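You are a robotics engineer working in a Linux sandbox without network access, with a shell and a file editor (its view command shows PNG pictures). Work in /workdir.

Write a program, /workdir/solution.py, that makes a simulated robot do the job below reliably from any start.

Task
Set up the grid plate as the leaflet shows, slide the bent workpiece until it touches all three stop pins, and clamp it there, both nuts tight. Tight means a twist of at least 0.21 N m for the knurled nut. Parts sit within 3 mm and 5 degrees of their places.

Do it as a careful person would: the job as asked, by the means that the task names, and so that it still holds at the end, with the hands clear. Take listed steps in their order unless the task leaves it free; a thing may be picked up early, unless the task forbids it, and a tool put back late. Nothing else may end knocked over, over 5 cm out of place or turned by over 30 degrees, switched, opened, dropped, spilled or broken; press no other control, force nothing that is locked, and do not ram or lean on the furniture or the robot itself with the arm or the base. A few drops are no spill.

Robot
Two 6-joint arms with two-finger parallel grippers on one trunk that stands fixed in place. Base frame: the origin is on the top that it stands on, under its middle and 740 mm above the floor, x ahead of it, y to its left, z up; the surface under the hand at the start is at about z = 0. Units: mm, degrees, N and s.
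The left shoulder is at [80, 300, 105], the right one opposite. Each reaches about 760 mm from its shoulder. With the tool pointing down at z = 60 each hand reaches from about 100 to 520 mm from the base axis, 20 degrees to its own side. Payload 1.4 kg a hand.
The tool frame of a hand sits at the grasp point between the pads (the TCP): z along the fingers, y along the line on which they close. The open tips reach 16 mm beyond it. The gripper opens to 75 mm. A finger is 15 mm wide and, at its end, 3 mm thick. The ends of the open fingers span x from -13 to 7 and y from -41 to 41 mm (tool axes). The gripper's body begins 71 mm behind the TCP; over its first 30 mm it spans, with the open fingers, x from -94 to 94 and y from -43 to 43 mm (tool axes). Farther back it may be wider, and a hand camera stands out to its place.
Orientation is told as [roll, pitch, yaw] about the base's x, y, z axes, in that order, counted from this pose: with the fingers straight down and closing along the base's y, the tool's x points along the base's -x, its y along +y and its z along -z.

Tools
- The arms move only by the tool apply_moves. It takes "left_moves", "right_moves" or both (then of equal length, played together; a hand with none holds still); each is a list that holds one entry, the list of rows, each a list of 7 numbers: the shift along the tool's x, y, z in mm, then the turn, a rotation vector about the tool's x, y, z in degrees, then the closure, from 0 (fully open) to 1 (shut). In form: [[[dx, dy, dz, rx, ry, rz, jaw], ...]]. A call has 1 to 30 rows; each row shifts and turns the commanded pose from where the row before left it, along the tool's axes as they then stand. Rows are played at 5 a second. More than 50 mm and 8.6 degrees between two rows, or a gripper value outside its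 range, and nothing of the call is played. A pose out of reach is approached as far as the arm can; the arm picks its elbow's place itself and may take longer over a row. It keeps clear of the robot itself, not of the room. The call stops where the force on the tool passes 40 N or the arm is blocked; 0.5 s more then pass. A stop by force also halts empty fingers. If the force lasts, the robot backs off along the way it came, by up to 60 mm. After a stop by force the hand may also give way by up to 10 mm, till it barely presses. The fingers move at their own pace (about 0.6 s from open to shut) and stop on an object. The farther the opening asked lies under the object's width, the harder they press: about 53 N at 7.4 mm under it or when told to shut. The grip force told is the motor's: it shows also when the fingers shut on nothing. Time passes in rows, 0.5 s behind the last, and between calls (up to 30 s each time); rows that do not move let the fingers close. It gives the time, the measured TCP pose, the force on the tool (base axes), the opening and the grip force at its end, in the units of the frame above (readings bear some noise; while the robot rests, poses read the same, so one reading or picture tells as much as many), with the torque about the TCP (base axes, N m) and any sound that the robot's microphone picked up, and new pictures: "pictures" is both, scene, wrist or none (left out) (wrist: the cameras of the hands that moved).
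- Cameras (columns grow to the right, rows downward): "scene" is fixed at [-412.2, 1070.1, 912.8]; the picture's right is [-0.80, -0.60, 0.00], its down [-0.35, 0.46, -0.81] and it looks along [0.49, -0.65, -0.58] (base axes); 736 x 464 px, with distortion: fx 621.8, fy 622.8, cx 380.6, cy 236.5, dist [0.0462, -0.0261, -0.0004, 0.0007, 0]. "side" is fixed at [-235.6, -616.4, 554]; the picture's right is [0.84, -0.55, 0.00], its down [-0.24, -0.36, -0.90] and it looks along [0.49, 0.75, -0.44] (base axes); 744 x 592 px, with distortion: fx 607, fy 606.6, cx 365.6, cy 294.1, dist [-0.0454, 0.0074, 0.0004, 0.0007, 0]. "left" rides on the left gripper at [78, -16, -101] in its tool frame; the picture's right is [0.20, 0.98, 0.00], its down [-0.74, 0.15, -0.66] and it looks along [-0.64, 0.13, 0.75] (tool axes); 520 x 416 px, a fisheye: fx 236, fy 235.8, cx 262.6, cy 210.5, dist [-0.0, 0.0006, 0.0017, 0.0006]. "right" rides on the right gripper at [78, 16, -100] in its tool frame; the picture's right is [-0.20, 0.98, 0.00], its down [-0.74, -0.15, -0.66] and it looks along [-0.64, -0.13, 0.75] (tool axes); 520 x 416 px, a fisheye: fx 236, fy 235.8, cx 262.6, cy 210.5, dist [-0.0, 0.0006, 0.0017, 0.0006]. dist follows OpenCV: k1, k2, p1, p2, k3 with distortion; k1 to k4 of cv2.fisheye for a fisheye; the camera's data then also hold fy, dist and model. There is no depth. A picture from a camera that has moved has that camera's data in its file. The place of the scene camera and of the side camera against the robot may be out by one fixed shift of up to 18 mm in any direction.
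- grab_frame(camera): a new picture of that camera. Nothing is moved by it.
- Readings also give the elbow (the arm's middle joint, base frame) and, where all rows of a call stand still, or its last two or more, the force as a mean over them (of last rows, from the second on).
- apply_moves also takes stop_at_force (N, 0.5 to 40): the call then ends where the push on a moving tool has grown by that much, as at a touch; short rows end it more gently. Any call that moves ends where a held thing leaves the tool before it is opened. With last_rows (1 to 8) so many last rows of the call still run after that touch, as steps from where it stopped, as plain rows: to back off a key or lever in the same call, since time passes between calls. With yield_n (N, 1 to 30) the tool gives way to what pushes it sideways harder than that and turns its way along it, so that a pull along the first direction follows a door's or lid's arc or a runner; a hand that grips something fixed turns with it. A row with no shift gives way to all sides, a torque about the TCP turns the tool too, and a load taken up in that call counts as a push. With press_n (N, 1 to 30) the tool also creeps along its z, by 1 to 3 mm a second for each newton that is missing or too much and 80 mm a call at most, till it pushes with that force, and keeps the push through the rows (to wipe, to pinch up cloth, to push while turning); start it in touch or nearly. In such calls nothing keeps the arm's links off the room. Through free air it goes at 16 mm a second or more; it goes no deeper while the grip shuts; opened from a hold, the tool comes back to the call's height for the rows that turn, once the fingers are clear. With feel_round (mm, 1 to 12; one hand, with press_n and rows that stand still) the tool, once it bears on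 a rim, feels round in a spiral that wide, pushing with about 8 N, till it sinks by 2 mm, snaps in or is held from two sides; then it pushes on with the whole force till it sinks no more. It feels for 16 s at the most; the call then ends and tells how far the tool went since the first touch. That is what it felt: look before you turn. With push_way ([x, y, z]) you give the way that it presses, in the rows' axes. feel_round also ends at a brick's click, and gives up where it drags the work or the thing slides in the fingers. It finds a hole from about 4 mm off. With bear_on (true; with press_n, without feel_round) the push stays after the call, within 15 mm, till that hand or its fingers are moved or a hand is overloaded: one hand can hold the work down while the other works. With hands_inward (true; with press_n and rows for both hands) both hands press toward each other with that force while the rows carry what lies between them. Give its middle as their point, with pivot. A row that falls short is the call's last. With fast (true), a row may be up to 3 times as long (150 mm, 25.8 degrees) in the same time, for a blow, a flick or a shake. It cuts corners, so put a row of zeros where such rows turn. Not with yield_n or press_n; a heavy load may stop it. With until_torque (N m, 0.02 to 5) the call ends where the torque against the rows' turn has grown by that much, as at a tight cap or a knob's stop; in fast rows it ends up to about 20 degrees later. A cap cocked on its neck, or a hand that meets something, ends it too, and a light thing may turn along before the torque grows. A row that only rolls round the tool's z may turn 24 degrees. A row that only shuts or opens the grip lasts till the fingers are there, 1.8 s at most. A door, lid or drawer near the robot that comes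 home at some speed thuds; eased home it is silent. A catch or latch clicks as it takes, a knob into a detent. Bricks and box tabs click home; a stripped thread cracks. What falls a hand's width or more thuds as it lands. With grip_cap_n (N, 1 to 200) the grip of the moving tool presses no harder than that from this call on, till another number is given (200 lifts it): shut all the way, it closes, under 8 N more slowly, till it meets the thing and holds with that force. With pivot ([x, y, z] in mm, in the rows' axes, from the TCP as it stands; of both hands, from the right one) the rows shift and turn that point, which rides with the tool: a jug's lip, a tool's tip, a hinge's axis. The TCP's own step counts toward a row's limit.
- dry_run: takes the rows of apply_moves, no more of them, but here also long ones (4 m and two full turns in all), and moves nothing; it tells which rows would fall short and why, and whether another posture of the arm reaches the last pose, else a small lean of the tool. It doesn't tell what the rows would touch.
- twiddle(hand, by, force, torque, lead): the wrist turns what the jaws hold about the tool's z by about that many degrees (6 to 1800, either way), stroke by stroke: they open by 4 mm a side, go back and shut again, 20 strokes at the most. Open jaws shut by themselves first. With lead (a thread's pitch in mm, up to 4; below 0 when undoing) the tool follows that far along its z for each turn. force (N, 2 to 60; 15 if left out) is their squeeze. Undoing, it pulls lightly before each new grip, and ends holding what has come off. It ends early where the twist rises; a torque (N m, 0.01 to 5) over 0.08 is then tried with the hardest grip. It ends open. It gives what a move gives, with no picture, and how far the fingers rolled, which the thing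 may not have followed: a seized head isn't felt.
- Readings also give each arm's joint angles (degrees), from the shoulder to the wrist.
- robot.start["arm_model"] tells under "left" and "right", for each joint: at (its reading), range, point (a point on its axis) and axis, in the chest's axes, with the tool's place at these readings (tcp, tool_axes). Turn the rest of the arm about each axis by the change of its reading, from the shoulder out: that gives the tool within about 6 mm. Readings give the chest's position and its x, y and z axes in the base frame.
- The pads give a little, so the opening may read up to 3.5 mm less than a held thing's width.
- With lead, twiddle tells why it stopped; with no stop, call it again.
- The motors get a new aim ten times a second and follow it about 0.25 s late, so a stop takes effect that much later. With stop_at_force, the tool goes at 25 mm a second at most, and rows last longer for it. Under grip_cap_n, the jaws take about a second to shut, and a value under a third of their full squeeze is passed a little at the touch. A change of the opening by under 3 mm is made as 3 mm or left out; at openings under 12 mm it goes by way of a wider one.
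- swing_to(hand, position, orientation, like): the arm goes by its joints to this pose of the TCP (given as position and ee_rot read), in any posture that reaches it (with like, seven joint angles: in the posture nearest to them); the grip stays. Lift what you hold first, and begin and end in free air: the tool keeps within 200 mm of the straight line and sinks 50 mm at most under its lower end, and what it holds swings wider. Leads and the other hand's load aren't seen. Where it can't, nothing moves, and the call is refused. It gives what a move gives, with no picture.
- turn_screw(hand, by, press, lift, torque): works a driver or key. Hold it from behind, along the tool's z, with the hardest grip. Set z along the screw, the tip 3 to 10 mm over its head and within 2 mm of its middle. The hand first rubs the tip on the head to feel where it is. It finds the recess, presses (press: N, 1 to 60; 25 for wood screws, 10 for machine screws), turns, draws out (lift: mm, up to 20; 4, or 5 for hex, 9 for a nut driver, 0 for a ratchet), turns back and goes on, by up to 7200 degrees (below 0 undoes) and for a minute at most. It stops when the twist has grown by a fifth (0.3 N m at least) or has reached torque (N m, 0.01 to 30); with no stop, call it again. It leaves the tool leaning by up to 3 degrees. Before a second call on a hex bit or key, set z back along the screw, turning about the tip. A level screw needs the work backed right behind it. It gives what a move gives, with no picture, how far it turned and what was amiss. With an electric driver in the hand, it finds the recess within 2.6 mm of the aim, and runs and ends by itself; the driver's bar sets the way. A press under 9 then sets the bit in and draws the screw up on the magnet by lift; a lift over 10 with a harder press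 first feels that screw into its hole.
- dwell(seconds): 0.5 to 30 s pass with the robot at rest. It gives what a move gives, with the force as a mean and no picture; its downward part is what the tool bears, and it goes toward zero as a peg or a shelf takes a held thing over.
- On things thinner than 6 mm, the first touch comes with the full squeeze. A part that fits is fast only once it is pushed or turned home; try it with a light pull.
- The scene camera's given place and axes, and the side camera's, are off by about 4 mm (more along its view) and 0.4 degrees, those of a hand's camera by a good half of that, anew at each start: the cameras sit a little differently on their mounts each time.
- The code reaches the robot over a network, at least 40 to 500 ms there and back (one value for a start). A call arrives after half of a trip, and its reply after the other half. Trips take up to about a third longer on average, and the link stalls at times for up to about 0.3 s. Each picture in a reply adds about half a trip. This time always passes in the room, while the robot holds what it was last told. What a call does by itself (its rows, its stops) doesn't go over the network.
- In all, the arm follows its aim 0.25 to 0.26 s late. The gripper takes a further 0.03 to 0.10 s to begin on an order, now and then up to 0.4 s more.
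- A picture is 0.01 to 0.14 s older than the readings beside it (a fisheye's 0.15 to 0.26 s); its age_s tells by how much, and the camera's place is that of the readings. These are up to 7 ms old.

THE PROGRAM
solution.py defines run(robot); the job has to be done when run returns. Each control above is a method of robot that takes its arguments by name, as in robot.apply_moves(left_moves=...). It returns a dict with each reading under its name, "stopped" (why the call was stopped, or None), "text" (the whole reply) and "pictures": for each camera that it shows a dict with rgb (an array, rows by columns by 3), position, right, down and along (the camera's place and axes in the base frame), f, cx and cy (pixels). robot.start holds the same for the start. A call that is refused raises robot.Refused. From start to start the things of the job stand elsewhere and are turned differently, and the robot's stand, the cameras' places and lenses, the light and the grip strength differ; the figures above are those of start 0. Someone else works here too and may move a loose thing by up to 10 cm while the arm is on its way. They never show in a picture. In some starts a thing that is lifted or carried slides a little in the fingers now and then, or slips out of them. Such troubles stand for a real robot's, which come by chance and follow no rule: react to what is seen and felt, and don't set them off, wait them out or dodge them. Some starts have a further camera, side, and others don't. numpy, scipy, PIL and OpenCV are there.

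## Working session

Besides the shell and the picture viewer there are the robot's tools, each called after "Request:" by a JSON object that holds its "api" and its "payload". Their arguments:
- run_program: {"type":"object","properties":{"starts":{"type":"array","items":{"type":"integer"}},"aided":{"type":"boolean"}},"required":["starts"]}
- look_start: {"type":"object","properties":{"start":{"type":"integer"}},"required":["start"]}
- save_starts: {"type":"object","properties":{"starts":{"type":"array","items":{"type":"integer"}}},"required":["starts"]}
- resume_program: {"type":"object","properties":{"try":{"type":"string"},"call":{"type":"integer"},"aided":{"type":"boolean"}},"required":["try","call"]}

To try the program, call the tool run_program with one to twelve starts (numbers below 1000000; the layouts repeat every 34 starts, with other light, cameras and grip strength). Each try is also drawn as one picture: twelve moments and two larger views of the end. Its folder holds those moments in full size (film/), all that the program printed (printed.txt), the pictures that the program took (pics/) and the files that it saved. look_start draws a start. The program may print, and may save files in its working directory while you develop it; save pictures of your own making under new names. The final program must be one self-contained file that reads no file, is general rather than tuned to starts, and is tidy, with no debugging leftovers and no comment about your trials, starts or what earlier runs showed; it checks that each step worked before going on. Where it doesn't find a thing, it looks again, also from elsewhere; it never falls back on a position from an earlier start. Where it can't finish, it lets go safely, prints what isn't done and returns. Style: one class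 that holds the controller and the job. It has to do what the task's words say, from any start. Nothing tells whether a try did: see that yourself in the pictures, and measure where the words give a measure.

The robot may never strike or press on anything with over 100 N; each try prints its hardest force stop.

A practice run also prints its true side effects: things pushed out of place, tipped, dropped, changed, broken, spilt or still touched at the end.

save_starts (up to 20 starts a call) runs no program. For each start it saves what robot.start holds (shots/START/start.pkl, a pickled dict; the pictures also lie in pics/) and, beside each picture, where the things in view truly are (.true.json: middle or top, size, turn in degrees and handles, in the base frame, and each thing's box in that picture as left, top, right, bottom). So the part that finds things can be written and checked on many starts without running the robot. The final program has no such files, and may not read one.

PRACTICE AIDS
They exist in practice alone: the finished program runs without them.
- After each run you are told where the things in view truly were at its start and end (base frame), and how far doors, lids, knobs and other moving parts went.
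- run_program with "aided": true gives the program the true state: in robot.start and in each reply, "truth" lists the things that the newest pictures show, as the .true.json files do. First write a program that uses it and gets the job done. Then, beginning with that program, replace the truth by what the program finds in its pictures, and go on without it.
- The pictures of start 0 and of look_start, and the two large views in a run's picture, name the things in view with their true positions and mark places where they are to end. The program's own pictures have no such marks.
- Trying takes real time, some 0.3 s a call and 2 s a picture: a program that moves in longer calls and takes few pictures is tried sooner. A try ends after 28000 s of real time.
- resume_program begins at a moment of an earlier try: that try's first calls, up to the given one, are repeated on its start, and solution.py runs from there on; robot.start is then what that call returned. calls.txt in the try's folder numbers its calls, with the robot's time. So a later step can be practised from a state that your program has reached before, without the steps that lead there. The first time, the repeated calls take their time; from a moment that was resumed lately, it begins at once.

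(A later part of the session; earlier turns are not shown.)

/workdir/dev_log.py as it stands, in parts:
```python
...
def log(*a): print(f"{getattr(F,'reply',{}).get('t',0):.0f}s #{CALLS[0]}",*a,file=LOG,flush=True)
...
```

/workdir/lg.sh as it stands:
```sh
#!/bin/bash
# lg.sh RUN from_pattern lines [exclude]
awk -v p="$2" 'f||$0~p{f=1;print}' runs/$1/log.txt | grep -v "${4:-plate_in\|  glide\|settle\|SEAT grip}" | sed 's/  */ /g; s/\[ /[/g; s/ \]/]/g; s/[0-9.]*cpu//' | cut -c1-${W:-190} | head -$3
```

```bash
cd /workdir && ls runs | tail -12; for s in 25 6 13; do echo "--- $s"; grep -E "===|FAIL|DROP|SEAT|PINCH|ASIDE|DRAG|gaps|tighten|twist|free_turn|END|CRASH|out of reach|force on the tool|^[0-9]+s #[0-9]+ plate " runs/022_start$s/log.txt | sed 's/  */ /g' | cut -c1-170 | grep -v "=== inst"; done
```

```text
020_start12
020_start2
020_start25
020_start6
021_start0
021_start1
022_start1
022_start13
022_start2
022_start20
022_start25
022_start6
--- 25
132s #49 plate [ 307.9 -221. 22. ] -89.96115915841901 [6, 9] 1 1 33cpu
178s #64 SEAT pad 1 lean 2 (-0.3,-0.1>-10.3)
221s #84 SEAT pad 1 lean 7 (0.1,-0.0>-11.7)
252s #105 SEAT pad 1 lean 6 (-0.6,0.2>-10.8)
285s #126 SEAT pin 1 lean 16 (0.6,-0.1>-9.0)
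342s #153 SEAT pin 2 lean 37 (0.2,0.1>-2.9) (-1.4,1.2>-11.4)
370s #173 SEAT pin 1 lean 15 (-0.4,0.0>-12.2)
446s #215 gaps [-0.5, -0.57, -0.61]
483s #234 SEAT sleeve 2 lean 7 (0.3,-0.1>1.1) (-1.4,0.9>-12.4)
524s #254 SEAT sleeve 1 lean 8 (-0.4,-0.1>-12.0)
556s #273 SEAT strap 1 lean 10 (-0.3,0.0>-11.4)
630s #314 SEAT strap 1 lean 8 (0.1,0.3>-13.9)
640s #319 gaps [-0.24, -0.51, -0.3]
681s #348 SEAT nut 3 lean 2 (-0.0,0.1>0.5) (0.1,0.6>0.6) (0.2,-1.1>-5.9)
711s #364 DROPPED [ 172.9 -516.4 84.1]
798s #407 GO FAILED right [-67.8 31.3 12.5 -13.2 19.7 -32. ] [ 63.9 5.9 30.3 -84.4 -2.6 -7.5]
800s #408 PUT FAILED None grip [-4.9 -0. 19. ]
803s #410 DROPPED [240.3 65.7 153.3]
856s #434 SEAT nut 1 lean 4 (0.4,0.1>-5.8)
860s #437 free_turn left [] 0
860s #437 free_turn right [-112.5] 30
1041s #489 twist_tight True h 0.0 T [0.49, -0.28, -0.11]
1044s #491 tighten
1044s #492 free_turn left [] 0
1044s #492 free_turn right [52.5] 9
1044s #492 free_turn left [] 0
1044s #494 free_turn right [-135.] 30
1220s #542 twist_tight True h 0.0 T [0.1, -0.31, -0.17]
1224s #544 tighten
1224s #545 free_turn left [] 0
1224s #545 free_turn right [-112.5] 30
1235s #554 twist_tight True h 0.0 T [0.2, -0.02, -0.06]
1238s #556 tighten
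1247s #559 END cpu 95 rss 487 views 102
--- 6
143s #50 plate [306.9 230.1 22. ] -89.73519953585827 [9, 7] 1 1 34cpu
199s #69 SEAT pad 1 lean 0 (-0.1,0.1>-12.4)
230s #89 SEAT pad 1 lean 5 (-0.4,0.6>-10.8)
358s #153 SEAT pad 7 lean 38 (-0.5,-0.3>-5.1) (-0.8,0.6>-5.0) (-2.1,-1.2>-3.1) (-0.7,2.4>-3.3) (-3.7,-0.1>-3.4) (4.5,-1.8>-3.9) (-1.4,2.6>-6.8)
403s #175 SEAT pad 1 lean 0 (-0.5,0.0>-12.9)
437s #195 SEAT pin 1 lean 1 (0.1,-1.2>-12.1)
466s #213 SEAT pin 1 lean 15 (0.3,-0.4>-12.5)
497s #233 SEAT pin 1 lean 7 (-1.6,0.2>-13.3)
586s #274 gaps [-0.64, -0.51, -0.89]
619s #291 SEAT sleeve 1 lean 10 (-0.3,-0.1>-12.3)
654s #311 SEAT sleeve 1 lean 9 (-0.5,0.8>-10.7)
685s #325 apply_moves | left hand out of reach, approached as far as the arm can: row 1 (row 1: the arm would meet the robot's body; short by 10.0 mm and 1.0 degrees) lef
736s #348 SEAT strap 1 lean 8 (0.2,-0.1>-10.8)
766s #362 apply_moves | left hand out of reach, approached as far as the arm can: row 1 (row 1: the arm would meet the robot's body; short by 9.0 mm and 2.0 degrees) left
870s #407 SEAT strap 1 lean 9 (0.3,0.2>-13.4)
879s #412 gaps [-0.55, -0.42, -0.13]
959s #456 SEAT nut 1 lean 3 (0.8,-0.2>-6.6)
1013s #481 SEAT nut 1 lean 2 (-0.1,0.4>-6.8)
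1017s #484 free_turn left [30.] 9
1017s #484 free_turn right [] 0
1017s #486 free_turn left [-157.5] 30
1017s #486 free_turn right [] 0
1199s #535 twist_tight True h 0.0 T [-0.1, -0.07, -0.11]
1202s #537 tighten
1202s #538 free_turn left [180.] 30
1202s #538 free_turn right [] 0
1371s #583 twist_tight False h 0.0 T [-0.03, -0.03, 0.02]
1383s #591 twist_tight True h 0.0 T [0.05, 0.23, -0.15]
1387s #593 tighten
1387s #594 free_turn left [22.5] 8
1387s #594 free_turn right [] 0
1387s #596 free_turn left [-157.5] 30
1387s #596 free_turn right [] 0
1398s #604 twist_tight True h 0.0 T [0.1, -0.31, -0.06]
1402s #606 tighten
1405s #608 END cpu 108 rss 485 views 109
--- 13
143s #49 plate [306.8 180.1 22. ] -89.8189735218072 [9, 9] 1 1 43cpu
183s #63 SEAT pad 1 lean 0 (-0.0,0.0>-11.2)
219s #84 SEAT pad 1 lean 5 (-0.7,0.4>-11.0)
255s #105 SEAT pad 1 lean 1 (-0.1,-0.2>-11.7)
287s #125 SEAT pin 1 lean 0 (0.8,-0.5>-11.7)
293s #183 PINCH pin left cost 4.5 w 14 toolz [-0.4 -0.1 -0.9] y [-0.2 1. 0. ] q [ 8. 1. 41. -19. -0. 2.] 1.0cpu
327s #191 PUT FAILED A1 grip [-28. -0. 38.8]
331s #193 PUT FAILED A3 grip [-13.7 0.3 46.8]
347s #202 SEAT pin 1 lean 21 (0.2,-0.3>-11.7)
351s #204 ASIDE [391. 288.6 95.2]
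380s #223 SEAT pin 1 lean 1 (-0.0,0.0>-12.8)
402s #235 GO FAILED left [-27. 19.4 4.1 -29.8 -0.6 -2.6] [-26.9 17.1 2.7 -30. -0.8 -2.8]
404s #236 PUT FAILED E4 grip [ 2.4 0. 35.4]
414s #244 apply_moves | left joints allow a turn about the tool's z of: [180.0, -60.0] stops so far: 1, the hardest at 40 N stopped in row 6 (left hand): the force on the
416s #244 glide stopped in row 6 (left hand): the force on the tool passed its limit at 40 N (the readings are from after the stop); the commanded pose is now the measure
417s #245 SEAT FAILED pin 1 lean 8 (-0.8,1.5>0.1)
417s #245 PUT FAILED E4 grip [ 2.4 0. 35.4]
423s #247 PUT FAILED E4 grip [11.5 -1. 37.9]
484s #293 SEAT FAILED pin 10 lean 10 (0.6,2.7>7.2) (-3.1,-3.1>7.0) (-3.2,-3.9>6.9) (-2.9,-4.0>5.4) (-3.0,-4.0>2.4) (-2.6,-4.7>2.2) (-1.6,-3.7>2.0) (-1.7,-4.4>1.8) (-0.1,-
484s #293 PUT FAILED E4 grip [11.2 -1. 39.3]
489s #294 GO FAILED left [-18.2 23.5 -2.8 -29.1 0.9 3.8] [-18.4 23.9 -1.7 -26.7 2.4 3.5]
491s #295 PUT FAILED D5 grip [11.2 -1. 39.3]
547s #340 SEAT pin 10 lean 8 (1.5,1.6>8.1) (0.8,1.6>7.6) (0.7,0.9>6.6) (0.9,1.0>5.6) (0.1,0.1>5.4) (1.3,-0.4>5.8) (1.0,-0.7>4.6) (1.1,-1.0>3.9) (2.0,-2.0>-2.9) (5.9,-2.3>
550s #342 ASIDE [349.8 85.5 50. ]
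579s #360 SEAT pin 1 lean 8 (0.3,-0.1>-11.5)
654s #398 gaps [-0.87, -0.43, -0.86]
687s #415 SEAT sleeve 1 lean 9 (-0.7,-0.2>-11.9)
705s #491 PINCH sleeve right cost 5.6 w 19 toolz [ 0.1 0.2 -1. ] y [-0.2 1. 0.2] q [ 78. 57. -46. -25. -2. -69.] 1.7cpu
747s #507 ASIDE [123.9 94.8 63.1]
785s #522 SEAT sleeve 1 lean 10 (0.5,-0.1>-11.9)
871s #565 SEAT strap 2 lean 9 (-0.3,0.1>-1.2) (-0.2,0.4>-12.6)
917s #585 SEAT strap 1 lean 15 (-0.0,-0.5>-13.9)
936s #592 gaps [1.14, 0.12, -0.7]
942s #596 gaps [1.85, 4.15, 11.31]
978s #615 gaps [-1.07, -0.87, -0.81]
1060s #658 SEAT nut 1 lean 2 (-0.2,0.1>-6.4)
1199s #727 SEAT nut 1 lean 1 (0.6,0.2>-5.0)
1203s #730 free_turn left [75.] 18
1203s #730 free_turn right [] 0
1412s #810 twist_tight True h 0.1 T [0.0, 0.14, 0.01]
1416s #812 tighten
1416s #813 free_turn left [165.] 30
1416s #813 free_turn right [] 0
1601s #861 twist_tight True h 0.3 T [-0.15, -0.15, -0.1]
1605s #863 tighten
1605s #864 free_turn left [30.] 12
1605s #864 free_turn right [] 0
1605s #866 free_turn left [-172.5] 30
1605s #866 free_turn right [] 0
1616s #874 twist_tight True h 0.2 T [-0.07, -0.06, -0.2]
1620s #876 tighten
1624s #878 END cpu 132 rss 495 views 119
```

```bash
cd /workdir && W=200 ./lg.sh 022_start13 '^29[0-9]s' 75 'plate_in\|dry_run'
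```

```text
290s #128 fit v35 pin q=0.84 [0.2 -0.1 0.4 -0.2 -0.6 -0. 0.2] at [306.4 259.5 43.5]
290s #128 fit v35 pin q=0.84 [0.2 -0.1 0.4 -0.2 -0.6 -0. 0.2] at [306.4 259.5 43.5]
290s #128 fit v35 pin q=0.84 [0.2 -0.1 0.4 -0.2 -0.6 -0. 0.2] at [306.4 259.5 43.5]
290s #128 offset 35 [0.3 0.5 0.4 0.6 -0.2 -0.]
290s #128 sits pin
290s #128 === installed pin B3
293s #130 identify [36] pin 0.80 [148. 307. 35.] t0 y0 | pin 0.38 [149.1 289.9 7.9] t90 y-106 
293s #180 plan pin None barred [50, 0] 
293s #183 PINCH pin left cost 4.5 w 14 toolz [-0.4 -0.1 -0.9] y [-0.2 1. 0.] q [8. 1. 41. -19. -0. 2.] 
318s #185 fit v37 pin q=0.87 [0.2 -0.5 0.2 -0. 0.1 -0. 0.1] at [148.2 306.5 35.2]
321s #187 settle True [-0.3 0.2 0.2]
322s #188 grasp True w 14.9 [-13.1 -0.1 45.1]
324s #189 glide [2.8 0.7 -1.8] F [-1.2 -1.1 -4.2] w 14.9
324s #189 plan pin held left cost 0.6 stop A1 [226.4 299.9 8.] axis [0. 0. 1.] toolz [-0.2 -0.3 -0.9] q [21. 9. 30. -19. -12. 33.] skew 0 barred [52, 0] 
327s #191 fit v38 pin q=0.50 [-1. -0. -0.3 -0.1 0.7 -0.1 0.] at [223.8 300.9 74.3]
327s #191 fit v38 pin q=0.50 [-1. -0. -0.3 -0.1 0.7 -0.1 0.] at [223.8 300.9 74.3]
327s #191 fit v38 pin q=0.25 [-2.4 -0.1 0.1 0.4 -5.1 0.2 -0.2] at [225.3 302.7 73.]
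327s #191 fit v38 pin q=0.35 [0.6 0.1 0. -0. 0.4 0. 0.] at [221.3 297.2 76.3]
327s #191 fit v38 pin q=0.28 [0.1 0. 0.2 0.1 -2.1 0. -0.1] at [221.8 297.9 75.6]
327s #191 fit v38 pin q=0.35 [-0.5 0. 0.4 -0.1 -5.3 0. -0.2] at [222.3 298.9 74.8]
327s #191 fit v38 pin q=0.60 [-3.1 0.1 -1. -0. -1. 0.1 0.] at [226.9 305.7 73.2]
327s #191 fit v38 pin q=0.60 [-3.1 -0. -1. -0.3 -1.4 -0.1 0.] at [227.1 305.7 73.1]
327s #191 fit v38 pin q=0.60 [-3.1 -0. -1. -0.3 -1.4 -0.1 0.1] at [227.1 305.7 73.1]
327s #191 fit v38 pin q=0.21 [1.4 -0. 0.7 0.3 -1.3 -0.1 -0.1] at [219.7 294.6 78.1]
327s #191 fit v38 pin q=0.29 [2.2 0.2 0.2 -1.1 1.7 0.3 0.] at [218.8 294.1 79.4]
327s #191 fit v38 pin q=0.29 [2.1 0.2 0.2 -1.3 1.1 0.3 0.] at [218.8 294.3 79.2]
327s #191 fit v38 pin q=0.11 [0.7 0. 0.2 -0.1 0.7 -0. -0.] at [226.5 304.9 73.5]
327s #191 fit v38 pin q=0.35 [-4. 0.1 -0.6 0.3 5.4 0.4 -0.3] at [228.5 307.8 72.3]
327s #191 fit v38 pin q=0.35 [-4. 0.1 -0.5 0.3 5.4 0.4 -0.3] at [228.5 307.8 72.3]
327s #191 PUT FAILED A1 grip [-28. -0. 38.8]
327s #191 plan pin held left cost 1.6 stop A3 [306.4 300.1 8.] axis [0. 0. 1.] toolz [-0.1 -0.6 -0.8] q [27. 23. 21. -20. -31. 52.] skew 0 barred [52, 0] 
331s #193 fit v39 pin q=0.33 [-0. -0. 0.1 0. -0.2 0. -0.] at [306.2 301.4 72.1]
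331s #193 fit v39 pin q=0.35 [0.2 -0.1 0.2 0.1 1.4 0. 0.] at [306.2 300.9 72.2]
331s #193 fit v39 pin q=0.52 [1.3 -0.1 0.1 -0.5 8.1 -0.3 0.2] at [305.9 298.6 73.3]
331s #193 fit v39 pin q=0.44 [0.7 -0.2 0.8 0.8 -3.9 0.3 -0.2] at [306.2 298. 72.6]
331s #193 fit v39 pin q=0.44 [0.7 -0.2 0.8 0.8 -4. 0.4 -0.1] at [306.2 298. 72.6]
331s #193 fit v39 pin q=0.44 [0.8 -0.1 0.7 0.7 -4. 0.3 -0.1] at [306.2 298. 72.7]
331s #193 fit v39 pin q=0.22 [-0.6 -0.1 0.1 0. 0.1 -0.1 -0.] at [306.6 305.2 71.7]
331s #193 fit v39 pin q=0.18 [-0.6 -0.1 0. -0. -0.3 -0.1 0.] at [306.6 305.4 71.8]
331s #193 fit v39 pin q=0.15 [-0.8 -0.1 -0. -0. -0.3 -0.1 0.] at [306.6 305.6 71.7]
331s #193 fit v39 pin q=0.12 [0.6 -0. 0.3 0.3 -0.4 0. -0.] at [305.8 294.7 74.9]
331s #193 fit v39 pin q=0.80 [0.9 0.1 1.2 -0.2 -11.8 -0.1 -0.4] at [305.6 296.1 73.]
331s #193 fit v39 pin q=0.75 [0.9 0.1 1.2 -0.2 -11.8 -0.1 -0.4] at [305.6 296.2 73.]
331s #193 PUT FAILED A3 grip [-13.7 0.3 46.8]
331s #193 plan pin held None barred [52, 0] 
331s #193 plan pin held None barred [52, 0] 
331s #193 plan pin held None barred [52, 0] 
331s #193 plan pin held None barred [52, 0] 
331s #193 plan pin held None barred [52, 0] 
331s #193 plan pin held None barred [52, 0] 
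331s #193 plan pin held None barred [52, 0] 
331s #193 plan pin held None barred [52, 0] 
331s #193 plan pin held None barred [52, 0] 
331s #193 plan pin held None barred [52, 0] 
331s #193 plan pin held None barred [52, 0] 
331s #193 plan pin held None barred [52, 0] 
331s #193 plan pin held None barred [52, 0] 
331s #193 plan pin held None barred [52, 0] 
331s #193 plan pin held None barred [52, 0] 
331s #193 plan pin held None barred [52, 0] 
331s #193 plan pin held None barred [52, 0] 
331s #193 plan pin held None barred [52, 0] 
331s #193 plan pin held None barred [52, 0] 
331s #193 plan pin held None barred [52, 0] 
331s #193 plan pin held None barred [52, 0] 
331s #193 plan pin held None barred [52, 0] 
331s #193 plan pin held None barred [52, 0] 
331s #193 plan pin held None barred [52, 0] 
331s #193 plan pin held None barred [52, 0] 
331s #193 plan pin held None barred [52, 0] 
331s #193 plan pin held left cost 0.8 stop A5 [386.4 300.4 8.] axis [0. 0. 1.] toolz [-0.1 0.3 -0.9] q [-15. 29. 1. -20. 18. -63.] skew 0 barred [52, 0] 
340s #196 fit v40 pin q=0.57 [0.1 -0. 0.1 -0. -1.1 -0.1 -0.] at [385.2 298.8 73.7]
340s #196 fit v40 pin q=0.59 [0.1 -0. 0.1 -0.2 -1.1 -0.1 -0.] at [385.2 298.8 73.7]
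340s #196 fit v40 pin q=0.30 [-0.7 -0. 0.6 0.2 -3.1 0. -0.3] at [385.2 297.8 73.]
340s #196 fit v40 pin q=0.48 [0.7 0.2 0.4 -0.8 -4.5 -0. -0.1] at [384.9 302.2 74.5]
```

```bash
cd /workdir && W=170 ./lg.sh 022_start13 '^34[0-9]s' 60 'plate_in\|dry_run\|  fit\|held None' ; python show.py 022_start13 37f 38c 39c 40c
```

```text
342s #197 glide [-0.4 -2.6 -0.5] F [0.1 0.5 1.2] w 14.9
344s #200 settle True [0.1 -0.7 -0.4]
346s #201 glide [1.8 -0.3 0.3] F [1. -1. 1.] w 14.9
347s #202 glide [0.2 -0.3 2.3] F [0.8 -1.5 2.4] w 14.9
347s #202 SEAT pin 1 lean 21 (0.2,-0.3>-11.7)
347s #202 put A5 grip [-14.5 0.4 46.7]
351s #204 ASIDE [391. 288.6 95.2]
354s #206 identify [41] pin 0.50 [386.1 300.1 43.] t0 y0 | pin 0.48 [408. 289.6 28.7] t46 y150 
359s #208 identify [41, 42] pin 0.51 [386.1 300.1 43.] t0 y0 | pin 0.19 [409.5 287.6 25.5] t132 y148 
359s #208 plan pin left cost 4.6 stop None [386.3 300.2 8.] axis [-0. -0. 1.] toolz [0. 0. -1.] q [1. 28. -1. -27. 1. -1.] skew 0 barred [52, 0] 
366s #212 settle True [0.2 0.6 1.]
368s #213 grasp True w 14.9 [-1.2 0. 36.7]
370s #214 glide [-0.5 0.2 -4.4] F [-3.9 -0.5 -4.7] w 14.9
370s #214 plan pin held left cost 0.0 stop C4 [346.6 220.2 8.] axis [0. 0. 1.] toolz [-0. 0. -1.] q [-14. 22. 8. -28. 0. -2.] skew 0 barred [52, 0] 
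374s #217 glide [1. 1.7 0.4] F [-0.4 0.5 -0.5] w 14.9
378s #221 settle False [0.3 0.1 0.4]
379s #222 glide [0.3 0.1 -0.9] F [1.5 0.1 1.] w 14.9
380s #223 glide [0. -0.3 3.4] F [2.3 -1.4 4.] w 14.9
380s #223 SEAT pin 1 lean 1 (-0.0,0.0>-12.8)
380s #223 put C4 grip [-2.3 -0.2 35.9]
384s #226 offset 45 [0.2 -0.2 -0.1 0.3 -0.3 -0.]
384s #226 sits pin
384s #226 === installed pin C4
388s #228 identify [46] pin 0.82 [418.2 499.5 35.] t0 y0 | pin 0.43 [439.7 501.7 7.9] t90 y-169 
388s #228 plan pin left cost 5.0 stop None [418.4 499.4 0.] axis [-0. 0. 1.] toolz [0.1 0.1 -1.] q [28. 40. -19. -28. 1. 1.] skew 0 barred [52, 0] 
395s #232 settle True [-0.3 -0.3 0.7]
397s #233 grasp True w 14.9 [2.4 0. 35.4]
398s #234 glide [-1.2 -0.1 -5.3] F [-4.1 -2.1 -3.6] w 14.9
398s #234 plan pin held left cost 0.1 stop E4 [346.9 140.2 8.] axis [0. 0. 1.] toolz [0.1 -0.1 -1.] q [-27. 21. 9. -36. -1. -3.] skew 0 barred [52, 0] 
402s #235 GO FAILED left [-27. 19.4 4.1 -29.8 -0.6 -2.6] [-26.9 17.1 2.7 -30. -0.8 -2.8]
404s #236 glide [-4. 1.8 -13.1] F [-4. 2.4 -3.4] w 14.9
404s #236 PUT FAILED E4 grip [2.4 0. 35.4]
404s #236 plan pin held left cost 0.4 stop E4 [346.9 140.2 8.] axis [0. 0. 1.] toolz [0.1 0.1 -1.] q [-24. 20. 10. -33. 6. 54.] skew 0 barred [52, 0] 
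410s #239 glide [1.8 0.9 14.4] F [2.7 1.4 16.5] w 14.9
414s #243 settle False [-1.1 0.7 1.4]
414s #244 apply_moves | left joints allow a turn about the tool's z of: [180.0, -60.0] stops so far: 1, the hardest at 40 N stopped in row 6 (left hand): the force on the
416s #244 glide stopped in row 6 (left hand): the force on the tool passed its limit at 40 N (the readings are from after the stop); the commanded pose is now the measure
417s #245 glide [0.9 0.6 -5.6] F [-0.9 2. -2.9] w 14.9
417s #245 SEAT FAILED pin 1 lean 8 (-0.8,1.5>0.1)
417s #245 PUT FAILED E4 grip [2.4 0. 35.4]
417s #245 plan pin held left cost 2.1 stop E4 [346.9 140.2 8.] axis [0. 0. 1.] toolz [0. -0.1 -1.] q [-30. 20. 11. -33. -7. -60.] skew 0 barred [52, 0] 
423s #247 PUT FAILED E4 grip [11.5 -1. 37.9]
423s #247 plan pin held left cost 2.5 stop E4 [346.9 140.2 8.] axis [0. 0. 1.] toolz [0. 0.2 -1.] q [-24. 19. 11. -25. 11. 100.] skew 1 barred [52, 0] 
433s #251 glide [-3.3 1.2 3.1] F [3.3 -2.5 6.] w 14.9
437s #255 settle False [-2.6 0.7 4.6]
439s #256 glide [-1.9 0.6 19.2] F [-0.8 0.2 22.5] w 14.9
440s #257 glide [-0.7 2.2 2.6] F [-1.7 3.4 11.7] w 14.9
442s #259 settle False [3.8 -1.5 4.7]
444s #260 glide [3. -1.5 19.] F [-2.6 4.1 23.1] w 14.9
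444s #261 glide [1.1 -3.1 2.8] F [-7.6 2.5 8.6] w 14.9
446s #263 settle False [2. -3.4 4.4]
448s #264 glide [1.1 -3.2 18.8] F [-2.5 0.5 24.8] w 14.9
450s #265 glide [4.3 -4.7 2.2] F [-4.8 0.5 13.6] w 14.9
451s #267 settle False [4.5 -4.7 4.2]
454s #268 glide [3. -3.9 17.3] F [-1.3 -1.8 25.8] w 14.9
454s #269 glide [3.4 0.6 2.1] F [-4.5 5.6 12.6] w 14.9
456s #271 settle False [3.2 0.4 3.9]
458s #272 glide [0.4 1.3 14.3] F [1. 1.6 28.4] w 14.9
460s #273 glide [2.1 -6.1 2.2] F [-4.4 -0.2 15.2] w 14.9
461s #275 settle False [2.3 -5.6 4.]
```

View /workdir/tmp/a.png

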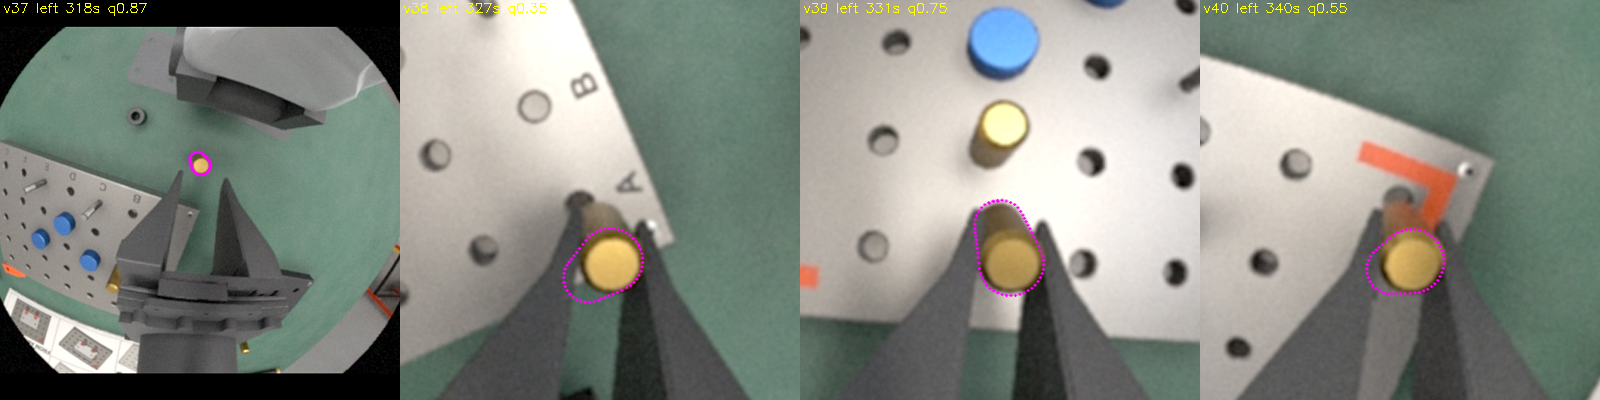

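```bash
cd /workdir && awk '/^39[0-9]s/{f=1} /^58[0-9]s/{f=0} f' runs/022_start13/log.txt | grep "  fit" | awk '{v=$4; q=substr($6,3); if(!(v in b)||q>b[v]){b[v]=q; l[v]=$0}} END{for(v in l) print l[v]}' | sed 's/  */ /g' | sort -n; python show.py 022_start13 47c 48c 49c 50c 51c 52c 53c 54c
```

```text
392s #230 fit v47 pin q=1.00 [ 0.8 -0.9 -0.5 0.3 -0. 0. 0. ] at [419. 498.6 34.5]
408s #238 fit v48 pin q=0.51 [ 9.1 -0.4 1.8 0.7 3.8 -0.2 0.3] at [345.1 135.9 75.1]
423s #247 fit v49 pin q=0.83 [ 7. -0.7 2.8 0.6 3.5 0.2 -0.1] at [340.6 148.5 68.4]
431s #250 fit v50 pin q=0.91 [ 0.6 -0.2 1.1 -0.2 -1.4 0.1 -0.4] at [344.7 141.9 68.5]
494s #297 fit v51 pin q=0.87 [ 0. -0.1 0.6 -0.5 -1.7 0.1 -0.2] at [388.9 62.5 66.9]
558s #346 fit v53 pin q=0.88 [ 0.2 -0.7 1.2 0.2 0. -0. 0.3] at [388.7 60. 44.2]
572s #354 fit v54 pin q=1.00 [-0.5 0.1 -0.6 -0.3 0. -0. 0.1] at [343.7 138.7 70.7]
```

View /workdir/tmp/a.png

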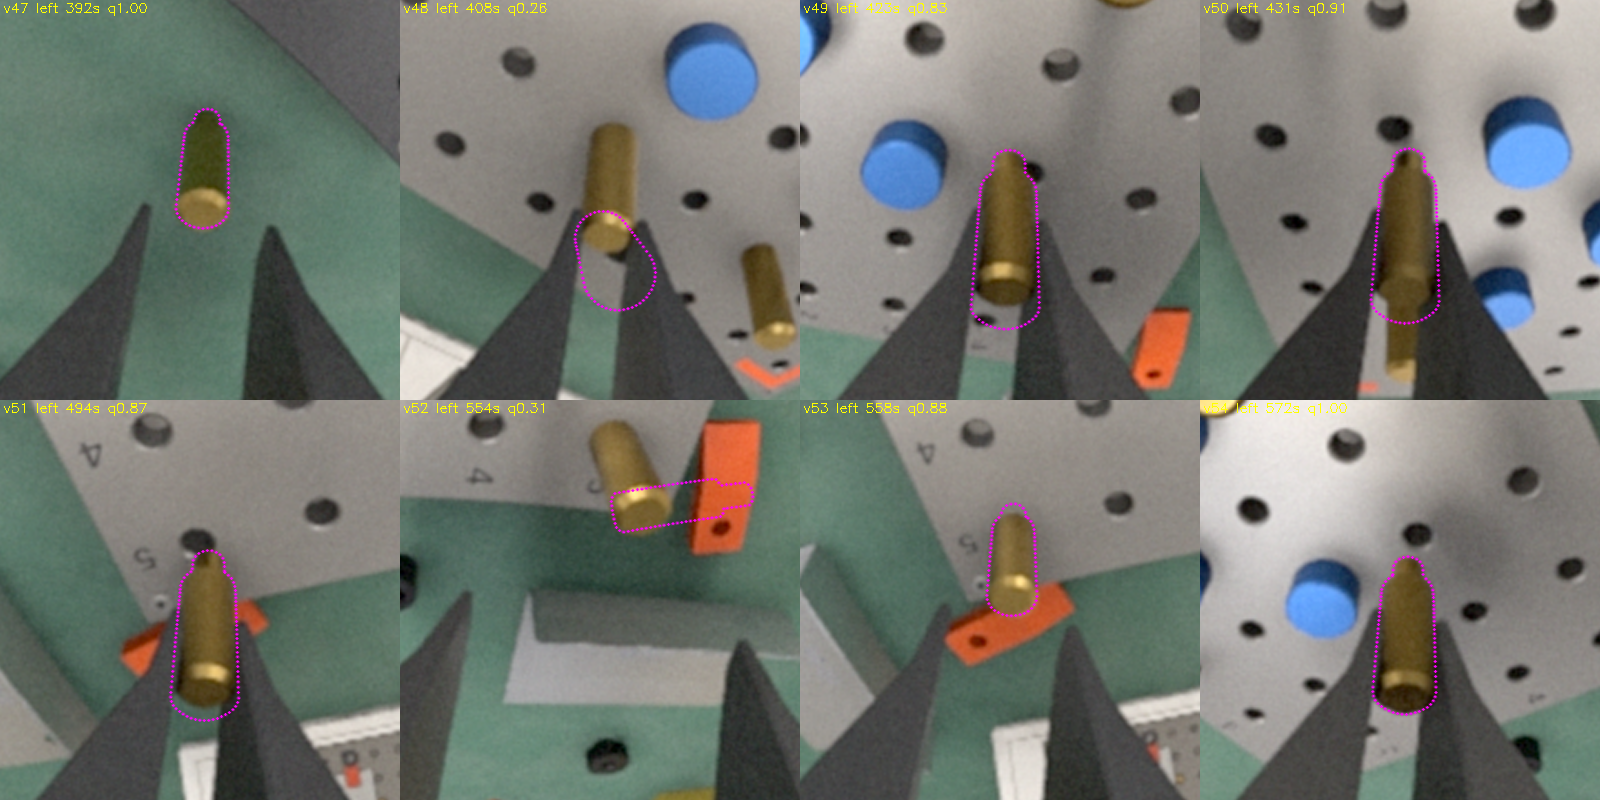

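```bash
cd /workdir && cat > lg.sh <<'EOF'
#!/bin/bash
# lg.sh RUN from_s to_s [exclude]   (only the best fit of each view is shown)
awk -v a="$2" -v b="$3" '{t=$1+0} t>=a&&t<=b' runs/$1/log.txt | grep -v "${4:-plate_in\|  glide  \|settle\|held None}" | sed 's/  */ /g; s/\[ /[/g; s/ \]/]/g; s/[0-9.]*cpu//; s/ barred \[0, 0\]//' | awk '$3=="fit"{q=substr($6,3)+0; if(v!=$4&&l!=""){print l; l=""} if(l==""||q>bq){bq=q;l=$0}; v=$4; next} {if(l!="")print l; l=""; print} END{if(l!="")print l}' | cut -c1-${W:-170}
EOF
./lg.sh 022_start13 917 980 'glide  \|settle'; python show.py 022_start13 97f 98f 99f 100f
```

```text
917s #585 SEAT strap 1 lean 15 (-0.0,-0.5>-13.9)
917s #585 put E1 grip [-2.3 0. 16.7]
921s #588 plate_in [-0.2 -0.2 0.5 0.1 0.3 -0.1]
921s #588 fit v85 strap q=0.95 [0.1 0.9 1.5 -0.1 0. 0.4 0.1] at [243. 141. 45.5]
921s #588 offset 85 [-0.7 0.2 1.5 -0. -0.1 0.4]
921s #588 sits strap
921s #588 === installed strap E1
936s #592 plate_in [-0.5 0.6 2.1 -0. 0.6 -0.2]
936s #592 fit v86 workpiece q=0.96 [-0.4 -2.1 0.2 -0.1 0.1 0.3 0.] at [294.6 181.1 39.]
936s #592 offset 86 [2.1 -0.4 0.2 -0.1 -0.1 0.3]
936s #592 gaps [1.14, 0.12, -0.7]
936s #592 plan workpiece left cost 5.3 stop None [294.1 180.8 35.9] axis [-0. 0. 1.] toolz [0. -0. -1.] q [-28. 15. 12. -27. -0. -62.] skew 0 barred [105, 16] 
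938s #594 fit v87 workpiece q=0.90 [-7.2 0.3 0.8 0.6 0.2 -5.9 0.1] at [286.8 181.1 37.7]
938s #594 grasp False w 17.8 False
942s #596 plate_in [0.8 2.2 1.7 0.5 0. -0.1]
942s #596 fit v88 workpiece q=0.89 [-0.9 0.6 -0.6 -0.3 0.6 0.1 0.] at [288. 180.9 38.5]
942s #596 offset 88 [-0.5 -1. -0.6 -0.6 -0.3 0.1]
942s #596 gaps [1.85, 4.15, 11.31]
942s #596 plan workpiece left cost 6.1 stop None [285.9 181.7 36.] axis [-0. 0. 1.] toolz [0. -0. -1.] q [-14. 9. 19. -27. -0. 99.] skew 0 barred [105, 16] 
952s #599 fit v89 workpiece q=0.79 [-3.1 -0.6 -3.8 -0. -0.8 0. -0.5] at [282.8 181.1 33.2]
958s #603 grasp True w 1.7 [0.1 44. 32.3]
978s #615 plate_in [1.6 1. 1.2 -0.2 -0.3 -0.1]
978s #615 fit v90 workpiece q=0.93 [-1.4 0.6 2.8 0.5 -1.7 0.4 0.] at [295.6 181.7 38.2]
978s #615 offset 90 [-0.5 -1.4 2.8 1.7 0.5 0.4]
978s #615 gaps [-1.07, -0.87, -0.81]
```

```bash
cd /workdir && python show.py 022_start13 86f 87f 88f 90f; grep -n "^93[5-9]s" runs/022_start13/log.txt | cut -c1-150 | grep -v "  fit"; grep -i "side effect\|moved\|pushed" runs/022_start13/*.txt | head -5 | cut -c1-300
```

```text
594:936s #592   plate_in [-0.5  0.6  2.1 -0.   0.6 -0.2]
596:936s #592   offset 86 [ 2.1 -0.4  0.2 -0.1 -0.1  0.3]
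597:936s #592 gaps [1.14, 0.12, -0.7]
598:936s #592 plan workpiece  left cost 5.3 stop None [294.1 180.8  35.9] axis [-0.  0.  1.] toolz [ 0. -0. -1.] q [-28.  15.  12. -27.  -0. -62.] ske
602:938s #594 grasp False w 17.8 False
```

View /workdir/tmp/a.png

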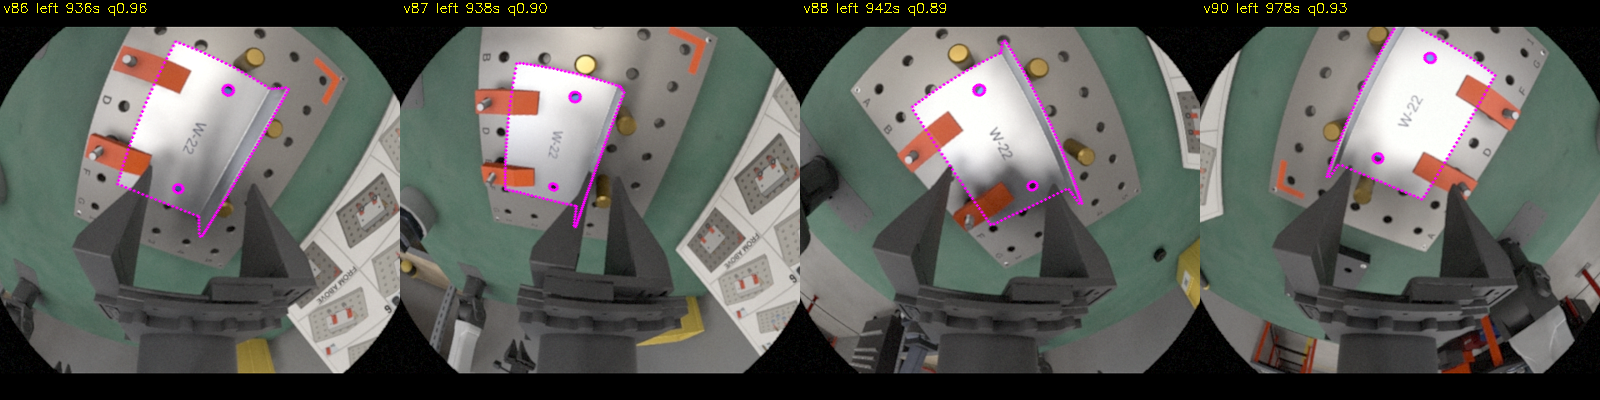

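```bash
cd /workdir && ./lg.sh 022_start2 255 275 'plate_in\|settle' | cut -c1-220 | head -20; echo ...; grep -n "=== inst" runs/022_start2/log.txt | tail -1; W=200 ./lg.sh 022_start2 480 2000 | head -40
```

```text
256s #95 fit v30 pad q=0.84 [0.1 0. 0.5 -0.5 -0.2 0. 0.1] at [402.2 -177.8 30.6]
256s #95 offset 30 [0.2 0. 0.5 -0.2 -0.4 0.]
256s #95 sits pad
256s #95 === installed pad E3
260s #97 identify [31] pad 0.86 [297.3 25.6 12.8] t90 y-153 | pad 0.66 [297.9 25.9 12.8] t90 y-165 
260s #97 plan pad right cost 15.7 stop None [316.4 35.5 12.7] axis [-0.9 -0.5 0.] toolz [0.7 0.4 -0.6] q [64. 7. 46. -98. -27. -25.] skew 0 
266s #99 fit v32 pad q=0.95 [1.2 -0.9 1.2 -0.1 0.2 -1.6 -0.2] at [298.5 24.7 14.]
271s #104 apply_moves | right joints allow a turn about the tool's z of: [80.0, -150.0] stops so far: 1, the hardest at 40 N stopped in row 1 (right hand): the force on t
272s #104 grasp True w 31.4 [-13.5 2. 31.5]
273s #105 glide [0.2 -2.3 -5.4] F [0. 1.2 -3.7] w 24.5
273s #105 plan pad held right cost 4.7 stop D2 [345.1 -177. 8.] axis [0. 0. 1.] toolz [-0. 0.6 -0.8] q [-4. 14. 35. -44. 37. -84.] skew 0 
...
154:379s #177 === installed pin E4
495s #200 identify [53] workpiece 0.45 [-283.4 -182.6 1.6] t0 y92 | workpiece 0.44 [-266.2 -182.3 23.8] t19 y108 
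500s #202 identify [53, 54] workpiece 0.42 [-281.5 -180.5 1.3] t0 y-46 | workpiece 0.37 [-279.8 -181.9 1.4] t0 y91 
500s #202 plan workpiece None 
500s #202 PINCH workpiece None 
500s #202 DRAG [[-0.7 -0.1 -0.6]
506s #204 identify [55] workpiece 0.50 [-279.5 -182.9 17.] t26 y79 | workpiece 0.48 [-289.7 -178.4 1.7] t0 y60 
509s #206 identify [55, 56] workpiece 0.47 [-277.9 -181.9 1.4] t0 y60 | workpiece 0.44 [-263.2 -183. 1.7] t1 y108 
509s #206 plan workpiece right cost 13.8 stop None [-277.9 -181.9 0.4] axis [-0. -0. 1.] toolz [-0.2 -0.3 -0.9] q [144. 33. -1. -30. 23. -84.] skew 0 
515s #208 fit v57 workpiece q=0.47 [1. 0.2 1.2 0. -0.1 -0.1 -0.] at [-276.9 -181.8 2.6]
515s #208 grasp False w 18.2 False
518s #210 identify [58] workpiece 0.46 [-263.7 -174.8 23.9] t19 y90 | workpiece 0.41 [-277.9 -166. 20.3] t16 y130 
523s #212 identify [58, 59] workpiece 0.29 [-261.3 -167.9 12.9] t17 y-121 
523s #212 recognise [58, 59] 
523s #212 INSPECT FAILED workpiece 0.47 [-277.9 -181.9 1.4] t0 y60
530s #214 recognise [60] 
534s #216 recognise [60, 61] 
538s #218 recognise [60, 61, 62] 
538s #218 GO FAILED right [-60. 0. 10. -18. -0. -0.] [143.9 18.5 -8.1 -10.1 12.6 -83.7]
538s #218 GO FAILED right [-60. 0. 10. -18. -0. -0.] [143.9 18.5 -8.1 -10.1 12.6 -83.7]
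538s #218 GO FAILED right [-60. 0. 10. -18. -0. -0.] [143.9 18.5 -8.1 -10.1 12.6 -83.7]
538s #218 GO FAILED right [-60. 0. 10. -18. -0. -0.] [143.9 18.5 -8.1 -10.1 12.6 -83.7]
538s #218 GO FAILED right [-60. 0. 10. -18. -0. -0.] [143.9 18.5 -8.1 -10.1 12.6 -83.7]
538s #218 GO FAILED right [-60. 0. 10. -18. -0. -0.] [143.9 18.5 -8.1 -10.1 12.6 -83.7]
538s #218 GO FAILED right [-5. -9.1 19.4 -23.5 35.7 -101.] [143.9 18.5 -8.1 -10.1 12.6 -83.7]
538s #218 GO FAILED right [12. -24.1 31.4 -6.5 35.7 -76.] [143.9 18.5 -8.1 -10.1 12.6 -83.7]
538s #218 GO FAILED right [-42. -9.1 19.4 -23.5 35.7 -96.] [143.9 18.5 -8.1 -10.1 12.6 -83.7]
538s #218 GO FAILED right [-85. -24.1 29.4 -8.5 35.7 -96.] [143.9 18.5 -8.1 -10.1 12.6 -83.7]
538s #218 GO FAILED right [-50. 5.9 -0.6 -3.5 -24.3 99.] [143.9 18.5 -8.1 -10.1 12.6 -83.7]
538s #218 GO FAILED right [22. -7.1 9.4 -10.5 -29.3 104.] [143.9 18.5 -8.1 -10.1 12.6 -83.7]
538s #218 recognise [] 
538s #218 GO FAILED right [48.5 -0.1 18.7 -49. -6.5 54.9] [143.9 18.5 -8.1 -10.1 12.6 -83.7]
538s #218 GO FAILED right [42.3 6.7 6.9 -40.7 0.3 29.2] [143.9 18.5 -8.1 -10.1 12.6 -83.7]
538s #218 GO FAILED right [55. 6.4 11.2 -43.8 -17. 35.7] [143.9 18.5 -8.1 -10.1 12.6 -83.7]
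538s #218 GO FAILED right [47.8 9.6 3.3 -38.4 -9.1 10.9] [143.9 18.5 -8.1 -10.1 12.6 -83.7]
538s #218 GO FAILED right [46.6 -11.6 15.9 -34.9 -5.6 56.6] [143.9 18.5 -8.1 -10.1 12.6 -83.7]
538s #218 GO FAILED right [40.7 -4.1 5. -28. 1. 30.7] [143.9 18.5 -8.1 -10.1 12.6 -83.7]
538s #218 GO FAILED right [57.5 -4.5 9.1 -30.1 -18.1 33.3] [143.9 18.5 -8.1 -10.1 12.6 -83.7]
538s #218 GO FAILED right [50.2 -0.8 1.5 -25.8 -10.1 8.7] [143.9 18.5 -8.1 -10.1 12.6 -83.7]
538s #218 GO FAILED right [-60. 0. 10. -18. -0. -0.] [143.9 18.5 -8.1 -10.1 12.6 -83.7]
538s #218 GO FAILED right [-60. 0. 10. -18. -0. -0.] [143.9 18.5 -8.1 -10.1 12.6 -83.7]
```

```bash
cd /workdir && grep -m1 recognise runs/022_start2/log.txt | sed 's/  */ /g' | tr '|' '\n' | cut -c1-70 | head -24 | paste - - ; W=200 ./lg.sh 022_start2 379 495 | head -20; cat dev_off.py | head -70
```

```text
132s #48 recognise [0, 1, 2, 3, 4, 5, 6, 7, 8, 9, 10, 11, 12, 13, 14, 	 pad 0.78 [264.6 255. 21.5] t0 y0 
 pad 0.73 [88.6 29.6 21.5] t0 y0 	 strap 0.69 [ 670.1 -332.7 4.9] t0 y-60 
 strap 0.68 [ 552.8 -434.1 4.9] t0 y-30 	 nut 0.63 [ 301.2 -343.1 6. ] t180 y180 
 pin 0.60 [473.1 -18. 35. ] t0 y0 	 pin 0.55 [ 203.4 -184.2 35. ] t0 y0 
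 workpiece 0.48 [200.4 34.9 1. ] t0 y45 	 nut 0.48 [ 675.3 -470.7 6. ] t180 y180 
 workpiece 0.47 [ 738.7 -181.9 1. ] t0 y60 	 pin 0.43 [ 155. -109.1 35. ] t0 y0 
 workpiece 0.38 [-199.4 -174.8 22.6] t18 y-60 	 sleeve 0.36 [ 258.7 -307.3 8.5] t0 y0 
 nut 0.34 [ 736.3 -113.2 11. ] t0 y0 	 nut 0.32 [196.3 -23. 11. ] t0 y0 
 pin 0.17 [ 904.1 -210. 15.3] t115 y75 	 sleeve 0.16 [190.6 333.7 8.5] t0 y0 11.0cpu
379s #177 fit v46 pin q=0.81 [0.1 -0.1 0.3 0.4 -0.6 0. 0.1] at [430.2 -148.5 44.2]
379s #177 offset 46 [0.3 0.4 0.3 0.7 -0.2 0.]
379s #177 sits pin
379s #177 === installed pin E4
389s #180 identify [47] workpiece 0.56 [150.3 69.7 22.6] t11 y-46 | workpiece 0.53 [157.8 65.5 19.9] t17 y-44 
394s #182 identify [47, 48] workpiece 0.44 [220.1 58.2 1.2] t0 y135 | workpiece 0.44 [183.6 60.7 1.3] t0 y-135 
394s #182 plan workpiece right cost 5.7 stop None [220.1 58.2 0.2] axis [0. -0. 1.] toolz [-0.1 0.1 -1.] q [72. 21. 10. -34. 8. 63.] skew 0 
411s #186 fit v49 workpiece q=0.53 [-0.5 0.9 -3.9 -0.1 0.9 0.5 -0.4] at [219.6 59.1 -2.7]
411s #186 grasp False w 17.8 False
416s #188 identify [50] workpiece 0.89 [735. -182.3 1.2] t0 y62 | workpiece 0.60 [723.3 -176. 1.7] t1 y-118 
416s #188 plan workpiece None 
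416s #188 PINCH workpiece None 
438s #193 DRAG [[0.7 0.1 -0.7]
438s #193 GO FAILED right [130.5 -2.2 33.2 -49.3 28.2 -11.9] [1.1 36.8 -8.2 -75.2 7.2 6.7]
438s #193 GO FAILED right [142.3 -28.6 54.6 -64.6 2.2 -46.8] [1.1 36.8 -8.2 -75.2 7.2 6.7]
438s #193 GO FAILED right [135.9 -22.5 50.9 -64.5 15.1 -29.5] [1.1 36.8 -8.2 -75.2 7.2 6.7]
438s #193 GO FAILED right [132.3 -14.6 44.7 -60.8 25.2 -12.9] [1.1 36.8 -8.2 -75.2 7.2 6.7]
457s #196 identify [51] workpiece 0.41 [-243.8 -185.6 1.4] t0 y73 | workpiece 0.34 [-246.4 -187.3 1.3] t0 y-103 
462s #198 identify [51, 52] workpiece 0.44 [-245.3 -175.8 1.5] t0 y116 | workpiece 0.44 [-237.2 -181.4 1.2] t0 y76 
462s #198 plan workpiece left cost 20.9 stop None [-245.3 -175.8 0.5] axis [0. -0. 1.] toolz [0.3 -0.6 -0.7] q [-139. 68. -52. -31. 42. -110.] skew 0 
import pickle,glob,time,sys,json
from dev_util import save,tile,truth
def source(): return ''.join(open(f).read() for f in sorted(glob.glob('/workdir/src/[a-y]_*.py')))
exec(source())
np.set_printoptions(suppress=True,linewidth=180,precision=2)
def offline(run,name='survey.pkl'):
    f=Fixturer(Record(start=pickle.load(open(f'runs/{run}/start.pkl','rb')))); return f,views_of(f,run,name)
def views_of(f,run,name):
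    A={a.name:a for a in f.arms}
    return [Record(**{**d,'arm':A[d['hand']],'others':list(zip(f.arms,d['others']))}) for d in pickle.load(open(f'runs/{run}/{name}','rb'))]
def bright(im): 
    im=im.astype(np.float32); return (255*np.clip(im/np.percentile(im,99.5),0,1)**.7).astype(np.uint8)
def loaded(run,name='views.pkl'):
    f,V=offline(run,name); c=pickle.load(open(f'runs/{run}/cal.pkl','rb')); f.plate=c['plate']
    for a,(e,m,g) in zip(f.arms,c['arms']): a.errors,a.mount,a.gains=e,m,g; a.base=base_error(a.side,e)
    return f,V
def billboard(v,c,size,px=300):
    """picture rectified on the plane through c facing the camera, z up"""
    d=unit(c-v.camera[:3,3]); r=unit(np.cross(d,Z)) if abs(d[2])<.97 else unit(np.cross(d,X)); u=np.cross(r,d); a=np.linspace(-.5,.5,px)*size
    uv=project(v,c+a[None,:,None]*r-a[:,None,None]*u).astype(np.float32)
    im=cv2.remap((v.rgb*v.arm.gains).astype(np.float32),uv,None,cv2.INTER_CUBIC)
    def to(P):
        w=P-v.camera[:3,3]; w=v.camera[:3,3]+w*(((c-v.camera[:3,3])@d)/(w@d))[...,None]-c
        return np.stack([(w@r/size+.5)*(px-1),(.5-w@u/size)*(px-1)],-1)
    return (255*np.clip(im/max(60,np.percentile(im,99.5)),0,1)**.65).astype(np.uint8),to,np.degrees(np.arccos(-d[2]))

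def calibrated(run,name='survey.pkl'):
    f,V=offline(run,name)
    for a in f.arms: f.learn_camera(a,[v for v in V if v.arm is a][:6])
    left=[f.develop(v) for v in V]
    for _ in range(2): left=[v for v in left if not f.sight_plate(v)]
    for v in V: v.camera=f.camera(v.arm,v.q,v.slack)
    return f,V
def overlay(v,kind,at,size=None,px=300,text=''):
    P=np.vstack([c for _,c in kind.pieces]); c=place(at,(P.min(0)+P.max(0))/2); size=size or np.linalg.norm(np.ptp(P,axis=0))*1.05+6
    im,to,off=billboard(v,c,size,px); im=im.copy()
    for col,pts,pix,n in outline(v,kind,at):
        for p in to(pts): cv2.circle(im,(int(p[0]*8),int(p[1]*8)),7,(255,0,255),-1,cv2.LINE_AA,3)
    cv2.putText(im,f'{off:.0f}deg '+text,(3,12),0,.4,(255,255,0)); return im
SHORT={'rest pad':'pad','stop pin':'pin','spacer sleeve':'sleeve','knurled nut':'nut','clamp strap':'strap','bent steel workpiece':'workpiece'}
KIND={k.name:k for k in (PAD,PIN,SLEEVE,NUT,STRAP,WORKPIECE)}
def logged(run):
    run=sorted(glob.glob(f'/workdir/runs/{run}*'))[0]
    f=Fixturer(Record(start=pickle.load(open(run+'/start.pkl','rb')))); c=pickle.load(open(run+'/cal.pkl','rb')); f.plate=c['plate']
    for a,(e,m,g) in zip(f.arms,c['arms']): a.errors,a.mount,a.gains=e,m,g; a.base=base_error(a.side,e)
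    A={a.name:a for a in f.arms}; L=pickle.load(open(run+'/views.pkl','rb'))
    def get(n):
        d=L[n]; return f.develop(Record(**{**d,'rgb':cv2.imdecode(d['rgb'],1),'arm':A[d['hand']],'others':list(zip(f.arms,d['others']))}))
    return f,L,get
def cached(run):
    import os
    p=f'/workdir/runs/{run}/cal.pkl'
    if not os.path.exists(p):
        f,V=calibrated(run); pickle.dump(dict(plate=f.plate,arms=[(a.errors,a.mount,a.gains) for a in f.arms]),open(p,'wb'))
    f,V=loaded(run,'survey.pkl'); return f,[f.develop(v) for v in V]
def all_truth(s):
    T={}
    for c in ('scene','left','right','side'):
        try:
            for t in json.load(open(f'/workdir/shots/{s%34}/pics/000_{c}.true.json'))['things']: T[t['name'],tuple(t['centre'])]=t
        except FileNotFoundError: pass
    return list(T.values())
def draw_map(f):
    im=np.zeros((*f.clear.shape,3),np.uint8); im[f.clear]=(0,60,0); im[~f.clear]=(70,70,70)
    for s,c in zip(f.furniture[::-1],[(255,255,0),(200,80,80),(80,80,255),(255,255,255)]): im[gap(s,CELLS+12*Z)<0]=c
    for p in f.parts:
        for s in part_solids(p): im[np.min([gap(s,CELLS+z*Z) for z in range(1,60,6)],0)<1]=(255,0,255)
    return im.transpose(1,0,2)[::-1,::-1]
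def judge(found,s):
    out=[]; T=[t for t in all_truth(s) if t['name'] in SHORT]; used=set()
```

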